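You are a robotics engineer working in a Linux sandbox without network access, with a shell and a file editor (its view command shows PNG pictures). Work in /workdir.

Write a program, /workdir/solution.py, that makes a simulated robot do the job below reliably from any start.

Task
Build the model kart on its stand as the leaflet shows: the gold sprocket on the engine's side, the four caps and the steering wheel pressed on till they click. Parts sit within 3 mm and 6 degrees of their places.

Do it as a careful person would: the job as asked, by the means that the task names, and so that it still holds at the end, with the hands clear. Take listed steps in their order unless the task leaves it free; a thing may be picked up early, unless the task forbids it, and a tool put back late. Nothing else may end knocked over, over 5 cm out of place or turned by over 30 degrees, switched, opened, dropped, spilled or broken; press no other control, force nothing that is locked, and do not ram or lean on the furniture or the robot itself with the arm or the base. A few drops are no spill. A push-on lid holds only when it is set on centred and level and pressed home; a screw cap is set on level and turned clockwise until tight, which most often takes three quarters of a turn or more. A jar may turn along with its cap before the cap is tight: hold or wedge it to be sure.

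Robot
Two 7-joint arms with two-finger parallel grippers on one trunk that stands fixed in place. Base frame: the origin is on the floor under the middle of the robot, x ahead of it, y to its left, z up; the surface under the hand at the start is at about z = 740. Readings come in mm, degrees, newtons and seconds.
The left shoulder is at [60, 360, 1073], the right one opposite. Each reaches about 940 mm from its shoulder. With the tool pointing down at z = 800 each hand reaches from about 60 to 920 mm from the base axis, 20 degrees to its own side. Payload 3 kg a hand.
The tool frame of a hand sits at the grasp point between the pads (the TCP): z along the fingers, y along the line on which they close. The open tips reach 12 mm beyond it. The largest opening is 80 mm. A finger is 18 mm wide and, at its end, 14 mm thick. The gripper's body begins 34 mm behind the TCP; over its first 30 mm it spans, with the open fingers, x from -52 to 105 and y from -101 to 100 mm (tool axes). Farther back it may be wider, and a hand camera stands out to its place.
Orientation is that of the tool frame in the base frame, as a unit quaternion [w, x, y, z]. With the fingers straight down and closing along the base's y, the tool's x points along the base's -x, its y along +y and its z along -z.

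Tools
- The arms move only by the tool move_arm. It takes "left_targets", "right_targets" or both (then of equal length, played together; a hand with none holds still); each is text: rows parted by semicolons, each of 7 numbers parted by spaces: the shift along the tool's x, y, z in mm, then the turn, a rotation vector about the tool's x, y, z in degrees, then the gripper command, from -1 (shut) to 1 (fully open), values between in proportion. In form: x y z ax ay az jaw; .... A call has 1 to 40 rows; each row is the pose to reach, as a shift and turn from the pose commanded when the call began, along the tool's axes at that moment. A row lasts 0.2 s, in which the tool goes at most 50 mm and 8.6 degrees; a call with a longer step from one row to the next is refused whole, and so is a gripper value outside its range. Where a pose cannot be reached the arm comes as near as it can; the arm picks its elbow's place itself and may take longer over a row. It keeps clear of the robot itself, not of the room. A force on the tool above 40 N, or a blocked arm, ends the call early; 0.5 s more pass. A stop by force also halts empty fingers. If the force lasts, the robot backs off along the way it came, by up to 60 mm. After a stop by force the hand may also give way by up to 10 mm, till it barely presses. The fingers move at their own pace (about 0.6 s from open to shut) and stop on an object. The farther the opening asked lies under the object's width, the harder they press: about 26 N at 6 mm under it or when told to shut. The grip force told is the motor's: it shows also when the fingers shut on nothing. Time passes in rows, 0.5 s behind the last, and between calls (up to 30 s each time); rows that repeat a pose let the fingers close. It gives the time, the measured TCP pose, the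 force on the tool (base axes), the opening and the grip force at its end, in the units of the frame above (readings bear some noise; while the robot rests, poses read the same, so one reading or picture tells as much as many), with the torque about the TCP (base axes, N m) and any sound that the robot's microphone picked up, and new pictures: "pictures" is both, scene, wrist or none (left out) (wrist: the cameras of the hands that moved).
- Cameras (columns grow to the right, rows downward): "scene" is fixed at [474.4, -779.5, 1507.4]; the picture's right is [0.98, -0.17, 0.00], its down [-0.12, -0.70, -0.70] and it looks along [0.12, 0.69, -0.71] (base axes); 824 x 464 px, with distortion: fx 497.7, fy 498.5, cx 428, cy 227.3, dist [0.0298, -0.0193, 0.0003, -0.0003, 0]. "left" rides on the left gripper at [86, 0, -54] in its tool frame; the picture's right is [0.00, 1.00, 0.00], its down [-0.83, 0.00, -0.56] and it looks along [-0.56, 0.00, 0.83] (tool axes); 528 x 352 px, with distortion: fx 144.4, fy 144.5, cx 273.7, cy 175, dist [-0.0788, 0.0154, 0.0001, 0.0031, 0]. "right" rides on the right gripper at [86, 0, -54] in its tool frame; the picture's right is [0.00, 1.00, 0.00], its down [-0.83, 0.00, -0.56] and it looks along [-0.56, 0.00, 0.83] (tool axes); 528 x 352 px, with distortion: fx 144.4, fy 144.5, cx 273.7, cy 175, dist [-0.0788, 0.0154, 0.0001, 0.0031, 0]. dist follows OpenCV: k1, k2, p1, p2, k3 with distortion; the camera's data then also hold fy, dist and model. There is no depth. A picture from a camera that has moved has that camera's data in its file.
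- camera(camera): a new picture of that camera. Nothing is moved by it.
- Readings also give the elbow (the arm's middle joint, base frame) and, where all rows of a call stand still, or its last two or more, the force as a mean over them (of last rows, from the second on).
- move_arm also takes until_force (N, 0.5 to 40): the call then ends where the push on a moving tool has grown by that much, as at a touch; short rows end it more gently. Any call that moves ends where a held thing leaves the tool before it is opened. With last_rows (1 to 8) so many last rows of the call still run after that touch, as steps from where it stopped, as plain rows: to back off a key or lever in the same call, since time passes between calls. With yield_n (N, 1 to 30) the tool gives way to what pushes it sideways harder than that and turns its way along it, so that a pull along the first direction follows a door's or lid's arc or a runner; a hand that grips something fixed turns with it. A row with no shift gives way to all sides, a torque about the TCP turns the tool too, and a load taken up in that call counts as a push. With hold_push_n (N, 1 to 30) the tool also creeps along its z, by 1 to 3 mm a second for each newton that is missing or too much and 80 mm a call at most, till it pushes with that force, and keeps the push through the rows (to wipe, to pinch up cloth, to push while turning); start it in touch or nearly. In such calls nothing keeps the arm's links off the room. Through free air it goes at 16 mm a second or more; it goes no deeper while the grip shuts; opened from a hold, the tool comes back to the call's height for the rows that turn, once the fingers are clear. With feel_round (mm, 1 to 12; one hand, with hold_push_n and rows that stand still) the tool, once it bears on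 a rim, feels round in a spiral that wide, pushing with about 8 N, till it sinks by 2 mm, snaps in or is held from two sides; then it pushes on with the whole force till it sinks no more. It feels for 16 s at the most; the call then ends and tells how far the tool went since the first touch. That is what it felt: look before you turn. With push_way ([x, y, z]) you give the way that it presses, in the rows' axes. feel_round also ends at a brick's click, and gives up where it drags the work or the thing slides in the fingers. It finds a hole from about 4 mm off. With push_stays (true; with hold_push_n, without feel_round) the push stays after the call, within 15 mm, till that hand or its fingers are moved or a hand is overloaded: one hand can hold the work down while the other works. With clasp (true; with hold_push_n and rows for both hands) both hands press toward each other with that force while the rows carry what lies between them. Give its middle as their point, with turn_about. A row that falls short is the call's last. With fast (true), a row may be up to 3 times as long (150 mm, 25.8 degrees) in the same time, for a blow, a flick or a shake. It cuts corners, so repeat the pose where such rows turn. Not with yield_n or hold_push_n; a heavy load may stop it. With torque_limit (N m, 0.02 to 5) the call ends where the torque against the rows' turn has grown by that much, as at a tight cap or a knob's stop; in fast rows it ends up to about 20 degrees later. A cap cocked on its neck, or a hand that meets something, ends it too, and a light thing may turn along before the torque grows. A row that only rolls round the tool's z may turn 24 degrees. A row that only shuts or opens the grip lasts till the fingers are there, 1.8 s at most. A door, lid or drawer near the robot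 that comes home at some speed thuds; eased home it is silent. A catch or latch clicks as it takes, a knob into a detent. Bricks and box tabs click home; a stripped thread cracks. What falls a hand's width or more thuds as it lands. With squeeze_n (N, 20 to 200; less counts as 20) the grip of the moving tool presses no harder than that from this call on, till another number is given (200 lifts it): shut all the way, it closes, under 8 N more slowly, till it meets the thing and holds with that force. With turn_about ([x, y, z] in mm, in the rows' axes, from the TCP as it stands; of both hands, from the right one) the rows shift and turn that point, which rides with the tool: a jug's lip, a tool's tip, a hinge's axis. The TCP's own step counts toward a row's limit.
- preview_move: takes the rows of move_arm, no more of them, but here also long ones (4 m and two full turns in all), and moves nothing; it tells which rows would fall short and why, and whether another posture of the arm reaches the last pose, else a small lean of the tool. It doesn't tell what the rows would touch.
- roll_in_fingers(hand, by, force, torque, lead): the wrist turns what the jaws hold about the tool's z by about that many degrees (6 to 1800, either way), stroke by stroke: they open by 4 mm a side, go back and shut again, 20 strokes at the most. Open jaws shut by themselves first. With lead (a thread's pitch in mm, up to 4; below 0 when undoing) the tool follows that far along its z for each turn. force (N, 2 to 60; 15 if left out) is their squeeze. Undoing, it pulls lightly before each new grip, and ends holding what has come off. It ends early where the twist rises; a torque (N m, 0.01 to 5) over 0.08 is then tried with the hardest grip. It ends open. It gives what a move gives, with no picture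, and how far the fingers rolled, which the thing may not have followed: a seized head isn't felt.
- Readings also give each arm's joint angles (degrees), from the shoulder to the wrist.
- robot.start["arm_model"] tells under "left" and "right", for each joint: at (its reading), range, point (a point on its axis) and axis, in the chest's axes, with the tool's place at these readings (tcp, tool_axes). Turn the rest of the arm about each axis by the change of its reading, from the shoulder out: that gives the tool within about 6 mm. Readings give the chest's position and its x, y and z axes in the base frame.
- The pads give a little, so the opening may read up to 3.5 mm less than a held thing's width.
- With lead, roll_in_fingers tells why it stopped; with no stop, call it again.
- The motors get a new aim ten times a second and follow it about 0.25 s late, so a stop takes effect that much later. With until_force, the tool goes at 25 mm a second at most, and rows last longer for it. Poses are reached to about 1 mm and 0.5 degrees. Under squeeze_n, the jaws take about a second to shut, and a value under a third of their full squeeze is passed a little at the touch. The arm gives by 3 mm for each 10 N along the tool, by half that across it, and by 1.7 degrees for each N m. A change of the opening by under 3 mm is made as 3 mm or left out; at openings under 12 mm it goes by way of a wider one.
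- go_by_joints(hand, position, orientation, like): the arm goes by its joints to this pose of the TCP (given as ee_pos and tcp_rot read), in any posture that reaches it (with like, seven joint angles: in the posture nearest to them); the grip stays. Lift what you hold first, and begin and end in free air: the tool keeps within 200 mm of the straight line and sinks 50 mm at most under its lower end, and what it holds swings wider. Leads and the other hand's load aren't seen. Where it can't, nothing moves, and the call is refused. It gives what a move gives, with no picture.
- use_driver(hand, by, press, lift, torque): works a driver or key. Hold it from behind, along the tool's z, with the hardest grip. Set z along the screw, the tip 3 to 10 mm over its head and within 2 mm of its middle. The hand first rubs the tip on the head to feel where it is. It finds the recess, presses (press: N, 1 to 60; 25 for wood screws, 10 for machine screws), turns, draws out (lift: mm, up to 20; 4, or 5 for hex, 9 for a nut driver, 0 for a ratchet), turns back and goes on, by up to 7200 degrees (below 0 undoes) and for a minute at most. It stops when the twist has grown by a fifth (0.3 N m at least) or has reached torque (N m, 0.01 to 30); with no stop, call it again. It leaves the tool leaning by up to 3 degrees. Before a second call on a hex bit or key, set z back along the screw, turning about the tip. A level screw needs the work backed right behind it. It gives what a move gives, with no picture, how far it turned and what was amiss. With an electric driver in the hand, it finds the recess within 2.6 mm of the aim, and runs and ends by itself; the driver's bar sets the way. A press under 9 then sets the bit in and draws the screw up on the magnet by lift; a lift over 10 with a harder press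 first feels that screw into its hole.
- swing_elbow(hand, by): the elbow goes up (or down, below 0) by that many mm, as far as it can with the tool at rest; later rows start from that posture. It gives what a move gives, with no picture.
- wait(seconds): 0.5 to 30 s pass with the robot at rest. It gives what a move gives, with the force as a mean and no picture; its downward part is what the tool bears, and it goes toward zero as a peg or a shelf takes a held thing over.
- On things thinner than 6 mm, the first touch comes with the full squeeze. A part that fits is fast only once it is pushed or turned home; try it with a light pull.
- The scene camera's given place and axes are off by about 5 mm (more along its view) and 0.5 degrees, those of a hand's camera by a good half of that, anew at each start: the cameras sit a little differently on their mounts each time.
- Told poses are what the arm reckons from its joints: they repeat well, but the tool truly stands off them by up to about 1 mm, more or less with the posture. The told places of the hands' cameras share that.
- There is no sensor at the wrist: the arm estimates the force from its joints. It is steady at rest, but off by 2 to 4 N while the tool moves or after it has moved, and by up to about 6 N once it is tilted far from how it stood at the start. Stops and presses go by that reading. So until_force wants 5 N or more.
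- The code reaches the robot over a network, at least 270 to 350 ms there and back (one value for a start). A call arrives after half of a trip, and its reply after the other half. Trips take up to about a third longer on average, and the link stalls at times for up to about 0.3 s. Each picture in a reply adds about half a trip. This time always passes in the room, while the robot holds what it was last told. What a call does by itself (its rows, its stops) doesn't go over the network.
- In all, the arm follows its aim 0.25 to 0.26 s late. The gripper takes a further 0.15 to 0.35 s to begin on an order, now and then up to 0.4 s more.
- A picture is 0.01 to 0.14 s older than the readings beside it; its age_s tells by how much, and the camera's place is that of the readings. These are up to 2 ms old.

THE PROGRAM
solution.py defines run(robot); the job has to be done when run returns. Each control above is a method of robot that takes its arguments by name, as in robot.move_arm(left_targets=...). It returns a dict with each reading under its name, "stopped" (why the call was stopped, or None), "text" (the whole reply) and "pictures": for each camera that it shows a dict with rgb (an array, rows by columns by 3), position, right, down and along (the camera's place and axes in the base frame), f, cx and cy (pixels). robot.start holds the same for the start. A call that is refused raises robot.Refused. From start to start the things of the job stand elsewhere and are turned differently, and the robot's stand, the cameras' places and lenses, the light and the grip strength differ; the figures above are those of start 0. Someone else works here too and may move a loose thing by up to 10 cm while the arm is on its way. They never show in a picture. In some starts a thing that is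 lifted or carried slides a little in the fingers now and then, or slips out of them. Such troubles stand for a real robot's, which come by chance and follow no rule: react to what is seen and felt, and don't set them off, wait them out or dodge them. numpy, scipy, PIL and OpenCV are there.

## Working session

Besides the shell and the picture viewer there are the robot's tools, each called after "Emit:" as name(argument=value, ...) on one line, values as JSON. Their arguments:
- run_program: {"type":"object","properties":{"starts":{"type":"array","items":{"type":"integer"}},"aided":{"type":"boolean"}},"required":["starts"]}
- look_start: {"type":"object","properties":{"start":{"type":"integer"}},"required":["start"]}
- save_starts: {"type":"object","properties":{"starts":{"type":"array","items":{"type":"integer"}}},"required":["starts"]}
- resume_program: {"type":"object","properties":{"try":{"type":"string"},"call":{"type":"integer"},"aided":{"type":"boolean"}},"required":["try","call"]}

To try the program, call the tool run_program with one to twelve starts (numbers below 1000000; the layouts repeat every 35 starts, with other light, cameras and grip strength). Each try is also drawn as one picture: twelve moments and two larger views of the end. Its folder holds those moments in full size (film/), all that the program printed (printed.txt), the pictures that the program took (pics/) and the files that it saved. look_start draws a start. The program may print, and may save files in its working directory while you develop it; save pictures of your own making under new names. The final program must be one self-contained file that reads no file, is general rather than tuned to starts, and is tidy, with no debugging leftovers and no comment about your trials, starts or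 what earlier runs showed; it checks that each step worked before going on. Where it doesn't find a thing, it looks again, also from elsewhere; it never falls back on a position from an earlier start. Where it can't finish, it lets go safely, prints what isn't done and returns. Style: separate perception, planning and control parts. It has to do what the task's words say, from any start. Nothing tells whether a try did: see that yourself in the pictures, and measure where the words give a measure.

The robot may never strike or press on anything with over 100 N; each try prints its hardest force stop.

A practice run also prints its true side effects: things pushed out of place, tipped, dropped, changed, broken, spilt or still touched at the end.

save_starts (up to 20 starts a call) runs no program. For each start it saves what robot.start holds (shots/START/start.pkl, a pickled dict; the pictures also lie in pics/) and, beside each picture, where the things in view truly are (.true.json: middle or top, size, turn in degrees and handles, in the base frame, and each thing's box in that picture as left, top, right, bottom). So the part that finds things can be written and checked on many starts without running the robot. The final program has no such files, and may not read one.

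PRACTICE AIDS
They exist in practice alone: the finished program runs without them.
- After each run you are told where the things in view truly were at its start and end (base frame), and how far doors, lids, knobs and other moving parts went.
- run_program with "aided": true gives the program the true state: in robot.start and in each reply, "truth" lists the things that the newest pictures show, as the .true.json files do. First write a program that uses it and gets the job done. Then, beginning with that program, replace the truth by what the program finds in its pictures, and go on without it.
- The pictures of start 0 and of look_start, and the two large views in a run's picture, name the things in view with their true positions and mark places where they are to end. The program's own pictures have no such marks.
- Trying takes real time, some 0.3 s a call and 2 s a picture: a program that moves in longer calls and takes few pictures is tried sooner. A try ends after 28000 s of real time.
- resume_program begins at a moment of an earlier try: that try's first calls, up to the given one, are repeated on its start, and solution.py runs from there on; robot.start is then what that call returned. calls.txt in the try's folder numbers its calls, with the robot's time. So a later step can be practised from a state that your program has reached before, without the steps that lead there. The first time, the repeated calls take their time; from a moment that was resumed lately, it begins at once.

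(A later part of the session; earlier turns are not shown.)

```bash
cd /workdir && ls && wc -l src/*.py && cat rv.py pf.py
```

```text
__pycache__
both.sh
build.sh
c.sh
cal.py
cal2.py
cal3.py
cal4.py
cal5.py
cal6.py
ch.pkl
clk.sh
colour_data.py
colour_fit.py
colours.pkl
dev_survey.py
devlib.py
devtail.py
diag.py
dn.py
e1.py
e2.py
endpics.py
errs.py
ev.sh
exp1.py
fit_ch.py
fit_fing.py
fit_mount.py
fit_parts.py
fitted.txt
hl.py
ho.py
ho2.py
ih.py
ih1.py
ih2.py
ih3.py
ih4.py
kart.py
kart_old.py
kit_guess.py
lg.sh
lint.py
mfit.py
mkref.py
mosaic.py
mount.pkl
ortho.py
pf.py
pics
pl.py
poses.pkl
pt.sh
ptest.py
ranks.py
rep.py
rests.py
resume.txt
rev.py
rev2.py
runs
rv.py
setfn.py
shots
sl.sh
slides.py
solution.py
src
start0
stats.py
stock.py
sum.sh
sv.py
t.py
t1.py
t2.py
v
watch.py
wy.py
wy2.py
   263 src/10_geometry.py
   203 src/20_kit.py
   134 src/25_parts.py
   194 src/30_views.py
   171 src/40_fit.py
   369 src/45_search.py
   178 src/50_world.py
    84 src/60_reach.py
   107 src/62_terrain.py
   155 src/64_grips.py
   268 src/66_planner.py
    67 src/68_sights.py
   177 src/80_arms.py
   106 src/85_scout.py
   246 src/88_handler.py
   151 src/90_builder.py
  2873 total
from sv import *
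import json,re
def world_at(run,n):
    ns=[int(re.findall(r'state(\d+)',f)[0]) for f in glob.glob('runs/%s/state*.pkl'%run)]
    d=pickle.load(open('runs/%s/state%d.pkl'%(run,max(k for k in ns if k<=n)),'rb')); W=World(); restore(W,d); W.d=d; return W
def view_at(run,W,n,opening=None):
    k=re.findall(r'#(\d+) pic',open('runs/%s/log.txt'%run).read()).index(str(n)); f=[g for g in sorted(glob.glob('runs/%s/pics/*.json'%run),key=lambda g:int(g.split('/')[-1].split('_')[0])) if '/000_' not in g][k]; c=json.load(open(f)); c['rgb']=cv2.imread(f[:-4]+'png')[...,::-1].copy(); h=f.split('_')[-1][:-5]
    if opening is None:
        L=open('runs/%s/log.txt'%run).read(); L=L[:L.index('#%d pic'%n)]; opening=float(re.findall(r'#\d+ t\d+ \w+ %s .* w([\d.]+) '%h[0],L)[-1])
    return View(W.cameras[h],c,opening)
def save(ims,name,cols=4):
    while len(ims)%cols: ims.append(np.zeros_like(ims[0]))
    cv2.imwrite('v/'+name,np.vstack([np.hstack(ims[i:i+cols]) for i in range(0,len(ims),cols)]))
def pics_of(run):
    L=open('runs/%s/log.txt'%run).read(); ns=[int(n) for n in re.findall(r'#(\d+) pic',L)]
    fs=[g for g in sorted(glob.glob('runs/%s/pics/*.json'%run),key=lambda g:int(g.split('/')[-1].split('_')[0])) if '/000_' not in g]
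    return dict(zip(ns,fs)),L
def survey_views(run):
    P,L=pics_of(run); n=int(re.findall(r'checkpoint (\d+)',L)[0]); W=world_at(run,n)
    return W,[view_at(run,W,k,80.0) for k in P if k<=n]
from rv import *
def planner_for(W,part): return Planner(W,{h:Kinematics(W.d['start'],h) for h in HANDS},part)
def say(plan): return plan and (plan.pick.hand, plan.final, plan.onward is not None, round(plan.cost, 1), plan.width, plan.pick.opening, tell(plan.pick.tool), 'lean %.0f'%tilt_of(plan.pick.tool@turn(y=180)))
if __name__=='__main__':
  ims=[]
  for run,kind,pt in (('028_start97',AXLE,(694,124,760)),('028_start103',AXLE,(918,123,760)),('028_start99',SEAT,(807,57,764))):
    W,V=survey_views(run)
    G=W.gallery(V); pt=np.array(pt,float); S=Search(G,W.ground,kind)
    if kind is AXLE: f=S.best(ground_cells(W.ground,pt[:2],(60,100)))
    else:
        c=[]
        for r in looks_of(kind).rests:
            for yaw in range(0,360,15):
                p=turn(z=yaw)@r; cc=carry(p,kind.shape.centre); c.append(shift(pt[0]-cc[0],pt[1]-cc[1],W.ground.table)@p)
        c=np.array(c); sc=G.likeness(looks_of(kind),c,np.repeat(G.nearest(pt[None],5),len(c),0))
        fs=sorted((S.settled(c[i]) for i in np.argsort(-sc)[:8]),key=lambda f:-f.score); print([(round(f.score,2),show(f)) for f in fs[:4]]); f=fs[0]
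        print([round(tilt_of(r)) for r in looks_of(kind).rests],[round(looks_of(kind).steadiness(r)) for r in looks_of(kind).rests])
        for k in G.nearest(pt[None],5)[0]: ims.append(overlay(V[k],[f.body],pt,kind.shape.radius*1.4,300))
    W.loose.append(f); print(run,round(f.score,2),show(f))
    for dx in (0,-3,3):
        W2=copy.copy(W); W2.leaflet=shift(dx)@W.leaflet
        print('  ',dx,say(planner_for(W2,f).next_carry(W.chassis@kind.places[0])))
  save(ims,'a.png',5)
```

```bash
cd /workdir && cat src/88_handler.py src/90_builder.py
```

```text
# ======================================================================================
# Control: handling one part
# ======================================================================================

FEELING_REACH, FEELING_FORCE = 4, 8
LOWEST_SEAT, HIGHEST_SEAT, WIDEST_MISS, SLIDE_SCORE = -4.0, 5.0, 6.5, 0.2
HELD_PRESSES, TIP_PRESSES = (20, 25, 30), (30,)


class Handler:
    """Takes, carries and leaves one part at a time.

    While it holds one, hand and kind tell which; gripped is its pose in the hand as taken, in_hand as last seen.
    """

    def __init__(self, scout):
        self.scout, self.pilot, self.arms, self.world = scout, scout.pilot, scout.arms, scout.world
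        self.hand = self.kind = self.gripped = self.in_hand = None
        self.slides = 0

    @property
    def pose(self):
        """Where the held part is."""
        return self.arms.pose(self.hand) @ self.in_hand

    @property
    def hold(self):
        return Hold(self.kind, self.in_hand, self.arms.opening(self.hand))

    @property
    def load(self):
        return np.zeros((0, 3)) if self.hand is None else carry(self.in_hand, probes_of(self.kind.shape, 8.0))

    def _above(self, tool, opening, least=25.0):
        """The pose above a tool pose that is clear of everything."""
        probes = np.vstack([hand_probes(opening), self.load])
        lift = self.pilot.planner().room.lift(carry(tool, probes)) + HEADROOM * (self.hand is not None)
        return shift(z=max(least, lift)) @ tool

    def _tool_for(self, pose, height=0.0):
        """The tool pose that holds the part at some height above a pose."""
        return shift(z=height) @ pose @ inverse(self.in_hand)

    def _bring_over(self, stop):
        return self.pilot.go(self.hand, self._above(self._tool_for(stop.pose), stop.opening), self.load)

    def _look_at_hold(self, refine=True):
        """Checks that the part hasn't slid in the fingers; gives the view."""
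        view = self.scout.view(self.hand)
        near, best = place_in_hand(self.kind, self.in_hand, view)
        slid = best.score > near.score + SLIDE_SCORE * (1 + self.slides / 2)
        note("in hand", tell(inverse(view.tool) @ near.pose @ inverse(self.in_hand)), round(near.score, 2), show(near), *(("SLID" if slid else "other", round(best.score, 2), show(best)) if best.score > near.score + 0.1 else ()))  #dev
        if slid or refine:
            self.in_hand = inverse(view.tool) @ (best if slid else near).pose
        if slid:
            self.slides += 1
            raise Slip
        return view

    def _let_go(self, opening):
        """Opens the hand and draws it up; tells which hand that was."""
        hand, self.hand = self.hand, None
        self.arms.set_opening(hand, opening)
        self.arms.glide(hand, shift(z=25) @ self.arms.pose(hand), step=7)
        return hand

    def pick(self, part, plan, views):
        """Takes the part and lifts it; tells whether that worked."""
        arms, stop, hand = self.arms, plan.pick, plan.pick.hand
        arms.asked[hand] = stop.opening
        above = self._above(stop.tool, stop.opening)
        if not self.pilot.go(hand, above):
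            return False
        pose = self.world.confirm(part, stop.pose, views, self.scout.view(hand))
        if pose is None:
            return False
        tool = pose @ inverse(stop.pose) @ stop.tool
        reached = arms.creep(hand, tool)
        if reached and not arms.is_at(hand, tool, 0.9):
            arms.creep(hand, tool)
        note("reach", reached, tell(inverse(tool) @ arms.pose(hand)))  #dev
        if reached and arms.grip(hand, plan.width):
            note("grip", arms.opening(hand), plan.width)  #dev
            self.world.loose.remove(part)
            self.hand, self.kind = hand, part.kind
            self.gripped = self.in_hand = part.kind.as_gripped(inverse(arms.pose(hand)) @ pose, arms.opening(hand))
            self.gripped[1, 3] += (inverse(tool) @ pose - inverse(arms.pose(hand)) @ pose)[1, 3]
            if arms.creep(hand, shift(z=16) @ tool, force=2 * TOUCH):
                arms.glide(hand, self._above(tool, stop.opening, 40), rest=1)
                self._look_at_hold()
                return True
            self.world.loose.append(part)
            self.hand = None
        note("pick failed", arms.opening(hand), plan.width)  #dev
        arms.set_opening(hand, stop.opening)
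        arms.glide(hand, above, step=10)
        return False

    def stop_for(self, stop):
        """The planned stop, or a new one if the part doesn't sit in the hand as planned; None if there is none."""
        distance, angle = gap_between(self._tool_for(stop.pose), stop.tool)
        if distance < 3 and angle < 6:
            return stop
        note("replanning", distance, angle)  #dev
        return self.pilot.planner().release(self.hand, self.hold, stop.pose)

    def set_down(self, stop):
        """Leaves the part on the mat."""
        if self._bring_over(stop):
            self.arms.creep(self.hand, self._tool_for(stop.pose, 4))
            self.arms.creep(self.hand, self._tool_for(stop.pose, -2), step=1)
            self.world.loose.append(self.world.fallen(self.kind, self.pose))
            self._let_go(stop.opening)

    def _lay_aside(self):
        """Leaves the part on any free spot, upright if that can be."""
        for stop in self.pilot.planner().ways_down(self.hand, self.hold):
            self.set_down(stop)
            if self.hand is None:
                return
        raise Trouble(f"there is no place to put the {self.kind.name} down")

    def hand_over(self, plan):
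        """Passes the part to the other hand in the air."""
        arms, giver, taker = self.arms, plan.put, plan.onward.pick
        if not self.pilot.go(giver.hand, self._tool_for(giver.pose), self.load):
            return
        self._look_at_hold()
        tool = self.pose @ inverse(taker.pose) @ taker.tool
        arms.asked[taker.hand] = taker.opening
        leaving = taker
        try:
            if (self.pilot.go(taker.hand, tool @ shift(z=-60), alone=False) and arms.creep(taker.hand, tool)
                    and arms.grip(taker.hand, plan.onward.width)):
                self.hand, self.in_hand, leaving = taker.hand, inverse(tool) @ self.pose, giver
        finally:
            note("hand over", leaving is giver, arms.opening(taker.hand), plan.onward.width, tell(inverse(tool) @ arms.pose(taker.hand)))  #dev
            arms.set_opening(leaving.hand, leaving.opening)
            arms.glide(leaving.hand, arms.pose(leaving.hand) @ shift(z=-70), step=14)
            self.pilot.park(leaving.hand)
        self._look_at_hold()

    def insert(self, stop):
        """Puts the part on its pegs and lets go; tells whether it is home. If it won't go on, it stays in the hand."""
        arms, kind, clicks = self.arms, self.kind, self.arms.clicks
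        goal = self._put_on(inverse(self.world.chassis) @ stop.pose) if self._bring_over(stop) else None
        if goal is None:
            return False
        if kind.clicks:
            with contextlib.suppress(Slip):
                self._press(self.hand, HELD_PRESSES, clicks)
        hand, left = self._let_go(stop.opening), Sighting(kind, goal, 0)
        self.world.loose.append(left)
        self.slides = 0
        if kind.clicks:
            if arms.clicks == clicks:
                self._press_with_tips(hand, kind, goal, clicks)
            found = None if arms.clicks > clicks else left
        else:
            found = self.scout.doubt(kind, goal, [self.scout.view(hand)], left)
        self.world.loose.remove(left)
        self.world.loose += [] if found is None else [found]
        return found is None

    def _put_on(self, spot):
        """Brings the part down onto a spot of the chassis; gives its pose there, or None if it won't go on."""
        self._look_at_hold(refine=False)
        for _ in range(2):
            goal = self._aim(spot)
            if goal is None or self._lower(goal):
                return goal
        return None

    def _aim(self, spot):
        """Holds the part just over its pegs; gives its goal as it shows from there, or None if something is in the way."""
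        goal, height = self.world.chassis @ spot, self.kind.depth + 4
        for _ in range(3):
            self.arms.creep(self.hand, self._tool_for(goal, height), force=1.5 * TOUCH)
            hindered = (self.pose - goal)[2, 3] > height + 3
            view = self._look_at_hold()
            if hindered:
                note("hindered", tell(inverse(goal) @ self.pose))  #dev
                return None
            goal = self.world.follow_chassis([view], [(self.kind.shape, self.pose)]) @ spot
            note("aim", tell(inverse(goal) @ self.pose))  #dev
            if np.linalg.norm((self.pose - goal)[:2, 3]) < 2.5:
                break
        tool = self.arms.pose(self.hand)
        reckoned, seen = (tool @ self.gripped - self.world.chassis @ spot)[2, 3], (self.pose - goal)[2, 3]
        self.in_hand = inverse(tool) @ shift(z=(reckoned - seen) / 2) @ self.pose
        return goal

    def _lower(self, goal):
        """Brings the part down, feeling for the pegs if it comes to rest on them; lifts it again unless it went on."""
        arms, hand, depth = self.arms, self.hand, self.kind.depth
        ready, seated = self._tool_for(goal, depth + 2), min(depth / 2, HIGHEST_SEAT)
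        if arms.creep(hand, ready) and not arms.is_at(hand, ready, 0.8):
            arms.creep(hand, ready)
        before, (aside, height) = np.inf, self._sink(ready, goal)
        while seated < height < min(depth + 3, before - 1.5) and aside < WIDEST_MISS:
            arms.push_down(hand, FEELING_FORCE, 3, feel_round=FEELING_REACH)
            before, (aside, height) = height, self._sink(arms.pose(hand), goal)
        if LOWEST_SEAT < height < seated and aside < WIDEST_MISS:
            return True
        arms.creep(hand, shift(z=max(depth + 4 - height, 3)) @ arms.pose(hand), force=2 * TOUCH)
        return False

    def _sink(self, tool, goal):
        """Goes down from a tool pose till the part bears on something; gives how far it is beside and above its goal."""
        self.arms.creep(self.hand, shift(z=LOWEST_SEAT - 2 - (tool @ self.in_hand - goal)[2, 3]) @ tool, step=1)
        miss = (self.pose - goal)[:3, 3]
        note("down", np.round(miss @ self.world.chassis[:3, :3], 1))  #dev
        return np.linalg.norm(miss[:2]), miss[2]

    def _press(self, hand, forces, clicks):
        """Pushes down ever harder till there is a new click, and eases off."""
        for force in forces:
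            if self.arms.clicks == clicks:
                self.arms.push_down(hand, force, 12)
        self.arms.push_down(hand, 4, 5)

    def _press_with_tips(self, hand, kind, goal, clicks):
        arms = self.arms
        tool = tips_on([*goal[:2, 3], tops(kind.shape, goal, goal[None, :2, 3])[0]], arms.pose(hand))
        arms.glide(hand, shift(z=20) @ arms.pose(hand), step=10)
        arms.set_opening(hand, 0)
        arms.creep(hand, shift(z=12) @ tool)
        arms.creep(hand, shift(z=-4) @ tool, step=1)
        if (arms.pose(hand) - tool)[2, 3] < HIGHEST_SEAT + 1:
            self._press(hand, TIP_PRESSES, clicks)
        arms.glide(hand, shift(z=30) @ tool, step=7)

    def empty_hand(self):
        """Puts down what is still in the fingers, or notes where it fell."""
        while self.hand is not None:
            with contextlib.suppress(Slip):
                tool, opening = self.arms.pose(self.hand), self.arms.opening(self.hand)
                if opening > 2:
                    self.arms.creep(self.hand, self._above(tool, opening, 5), force=2 * TOUCH)
                    self._lay_aside()
                else:
                    note("fell", show(Sighting(self.kind, self.pose, 0)))  #dev
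                    self.world.loose.append(self.world.fallen(self.kind, self.pose))
                    self._let_go(0)


# ======================================================================================
# Control: building
# ======================================================================================

ATTEMPTS, ROUNDS = 12, 3


class Outcome(enum.Enum):
    """How an attempt ends."""
    FITTED = "the part is at its place"
    MOVED = "things may lie otherwise now"
    REFUSED = "the part wouldn't go on"
    STUCK = "there is nothing to be tried"


class Builder:
    """Fits the parts in the leaflet's order; one that won't go is tried again after the others."""

    def __init__(self, robot):
        self.world, self.arms = World(), Arms(robot)
        self.pilot = Pilot(self.arms, self.world)
        self.scout = Scout(self.pilot)
        self.handler = Handler(self.scout)

    def build(self):
        self.scout.first_survey()
        for _ in range(ROUNDS):
            visits = collections.Counter()
            while jobs := [(kind, place) for kind, place in self.world.ready_places() if visits[id(place)] < 2]:
                kind, place = jobs[0]
                visits[id(place)] += 1 if self.fit(kind, place) else 2
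            if self.scout.check_kart() and not self.world.open_places():
                return

    def fit(self, kind, place):
        """Works at one place; tells whether it is filled, or has to wait for a part that has come off."""
        shunned = []
        for _ in range(ATTEMPTS):
            outcome = Outcome.MOVED
            with contextlib.suppress(Slip):
                outcome = self.attempt(kind, place, shunned)
            self.handler.empty_hand()
            if outcome is Outcome.FITTED:
                self.world.fitted.append((kind, place))
                checkpoint(self)  #dev
                return True
            if outcome is Outcome.STUCK:
                return False
            if outcome is Outcome.REFUSED and not self.scout.check_kart():
                return True
        return False

    def choose(self, kind, place):
        """The loose part of this kind that is easiest to bring to the place and a carry for that, as far as there are any."""
        for offset in ((0, 0, 0), (-60, 55, 0), None):
            parts = [part for part in self.world.loose if part.kind is kind]
            if parts:
                plans = [(part, self.pilot.planner(part).direct(part.pose, self.world.chassis @ place)) for part in parts]
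                return min(plans, key=lambda pair: np.inf if pair[1] is None else pair[1].cost)
            if offset is not None:
                self.scout.survey(offset)
        return None, None

    def attempt(self, kind, place, shunned):
        """Looks at a part for the place and makes its next carry."""
        part, guess = self.choose(kind, place)
        if part is None:
            return Outcome.STUCK
        if self.make_way(part, self.world.chassis @ place):
            return Outcome.MOVED
        views, goal = self.scout.examine(part, guess and guess.pick), self.world.chassis @ place
        if views is None:
            return Outcome.MOVED
        if part.is_at(goal) and not kind.clicks:
            self.world.loose.remove(part)
            return Outcome.FITTED
        plan = self.pilot.planner(part, shunned=shunned).next_carry(goal)
        note("plan", part.kind.name, plan and (plan.pick.hand, plan.final, plan.onward is not None, round(plan.cost, 1), plan.width, plan.pick.opening, plan.put.opening, tell(plan.pick.tool), tell(inverse(plan.put.pose) @ plan.put.tool)))  #dev
        if plan is None:
            return Outcome.MOVED if self.make_room(part, goal) else Outcome.STUCK
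        if not self.handler.pick(part, plan, views):
            shunned.append(plan.pick.tool)
        elif plan.onward is not None:
            shunned.append(plan.put.tool)
            self.handler.hand_over(plan)
        elif (stop := self.handler.stop_for(plan.put)) is not None:
            if plan.final:
                shunned.append(stop.tool)
                return Outcome.FITTED if self.handler.insert(stop) else Outcome.REFUSED
            self.handler.set_down(stop)
        return Outcome.MOVED

    def make_room(self, part, goal):
        """Takes up a part that hems this one in or lies at its goal; tells whether it did."""
        world = self.world
        seated = {Sighting(kind, world.chassis @ place, 0): place for kind, place in world.removable()}
        near = neighbours(part, part.pose, [*world.loose, *seated])
        near += [other for other in neighbours(part, goal, world.loose) if other not in near]

        def hopeless(*gone):
            bodies = world.bodies(part, *(seated.get(other, other) for other in gone))
            return self.pilot.planner(part, bodies=bodies).next_carry(goal) is None

        for other in sorted(near, key=hopeless) if near and not hopeless(*near) else ():
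            note("make room", other.kind.name)  #dev
            if other in seated:
                world.take_off(seated[other], other)
            if self.take_up(other):
                return True
        return False

    def left_undone(self):
        """The names of the parts that aren't on the kart."""
        loosened = self.arms.clicks < sum(kind.clicks for kind, _ in self.world.fitted)
        return [kind.name for kind, _ in self.world.open_places()] + ["a pressed-on part that came loose"] * loosened

    def withdraw(self):
        """Puts down what is still held and takes the hands away."""
        with contextlib.suppress(Trouble):
            self.handler.empty_hand()
        for hand in list(self.pilot.out):
            with contextlib.suppress(Slip):
                self.pilot.park(hand)

    def make_way(self, part, goal):
        """Takes up a part that would be hemmed in once this one is at its goal; tells whether it did."""
        world, places = self.world, dict(self.world.open_places())
        for other in neighbours(part, goal, world.loose):
            planner = self.pilot.planner(other, bodies=[*world.bodies(part, other), (part.kind.shape, goal)])
            plan = planner.direct(other.pose, world.chassis @ places[other.kind])
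            note("make way?", other.kind.name, plan and round(plan.cost, 1))  #dev
            if (plan is None or plan.cost > EASY_COST) and self.take_up(other):
                return True
        return False

    def take_up(self, part):
        """Picks a part up so that it can be laid aside; tells whether that worked."""
        views = self.scout.examine(part)
        plan = None if views is None else self.pilot.planner(part).out_of_the_way()
        return plan is not None and self.handler.pick(part, plan, views)


def run(robot):
    builder = Builder(robot)
    try:
        builder.build()
    except (Trouble, robot.Refused) as trouble:
        print("Stopped:", trouble)
    builder.withdraw()
    left = builder.left_undone()
    print("Not fitted: " + ", ".join(left) if left else "The kart is built.")
```

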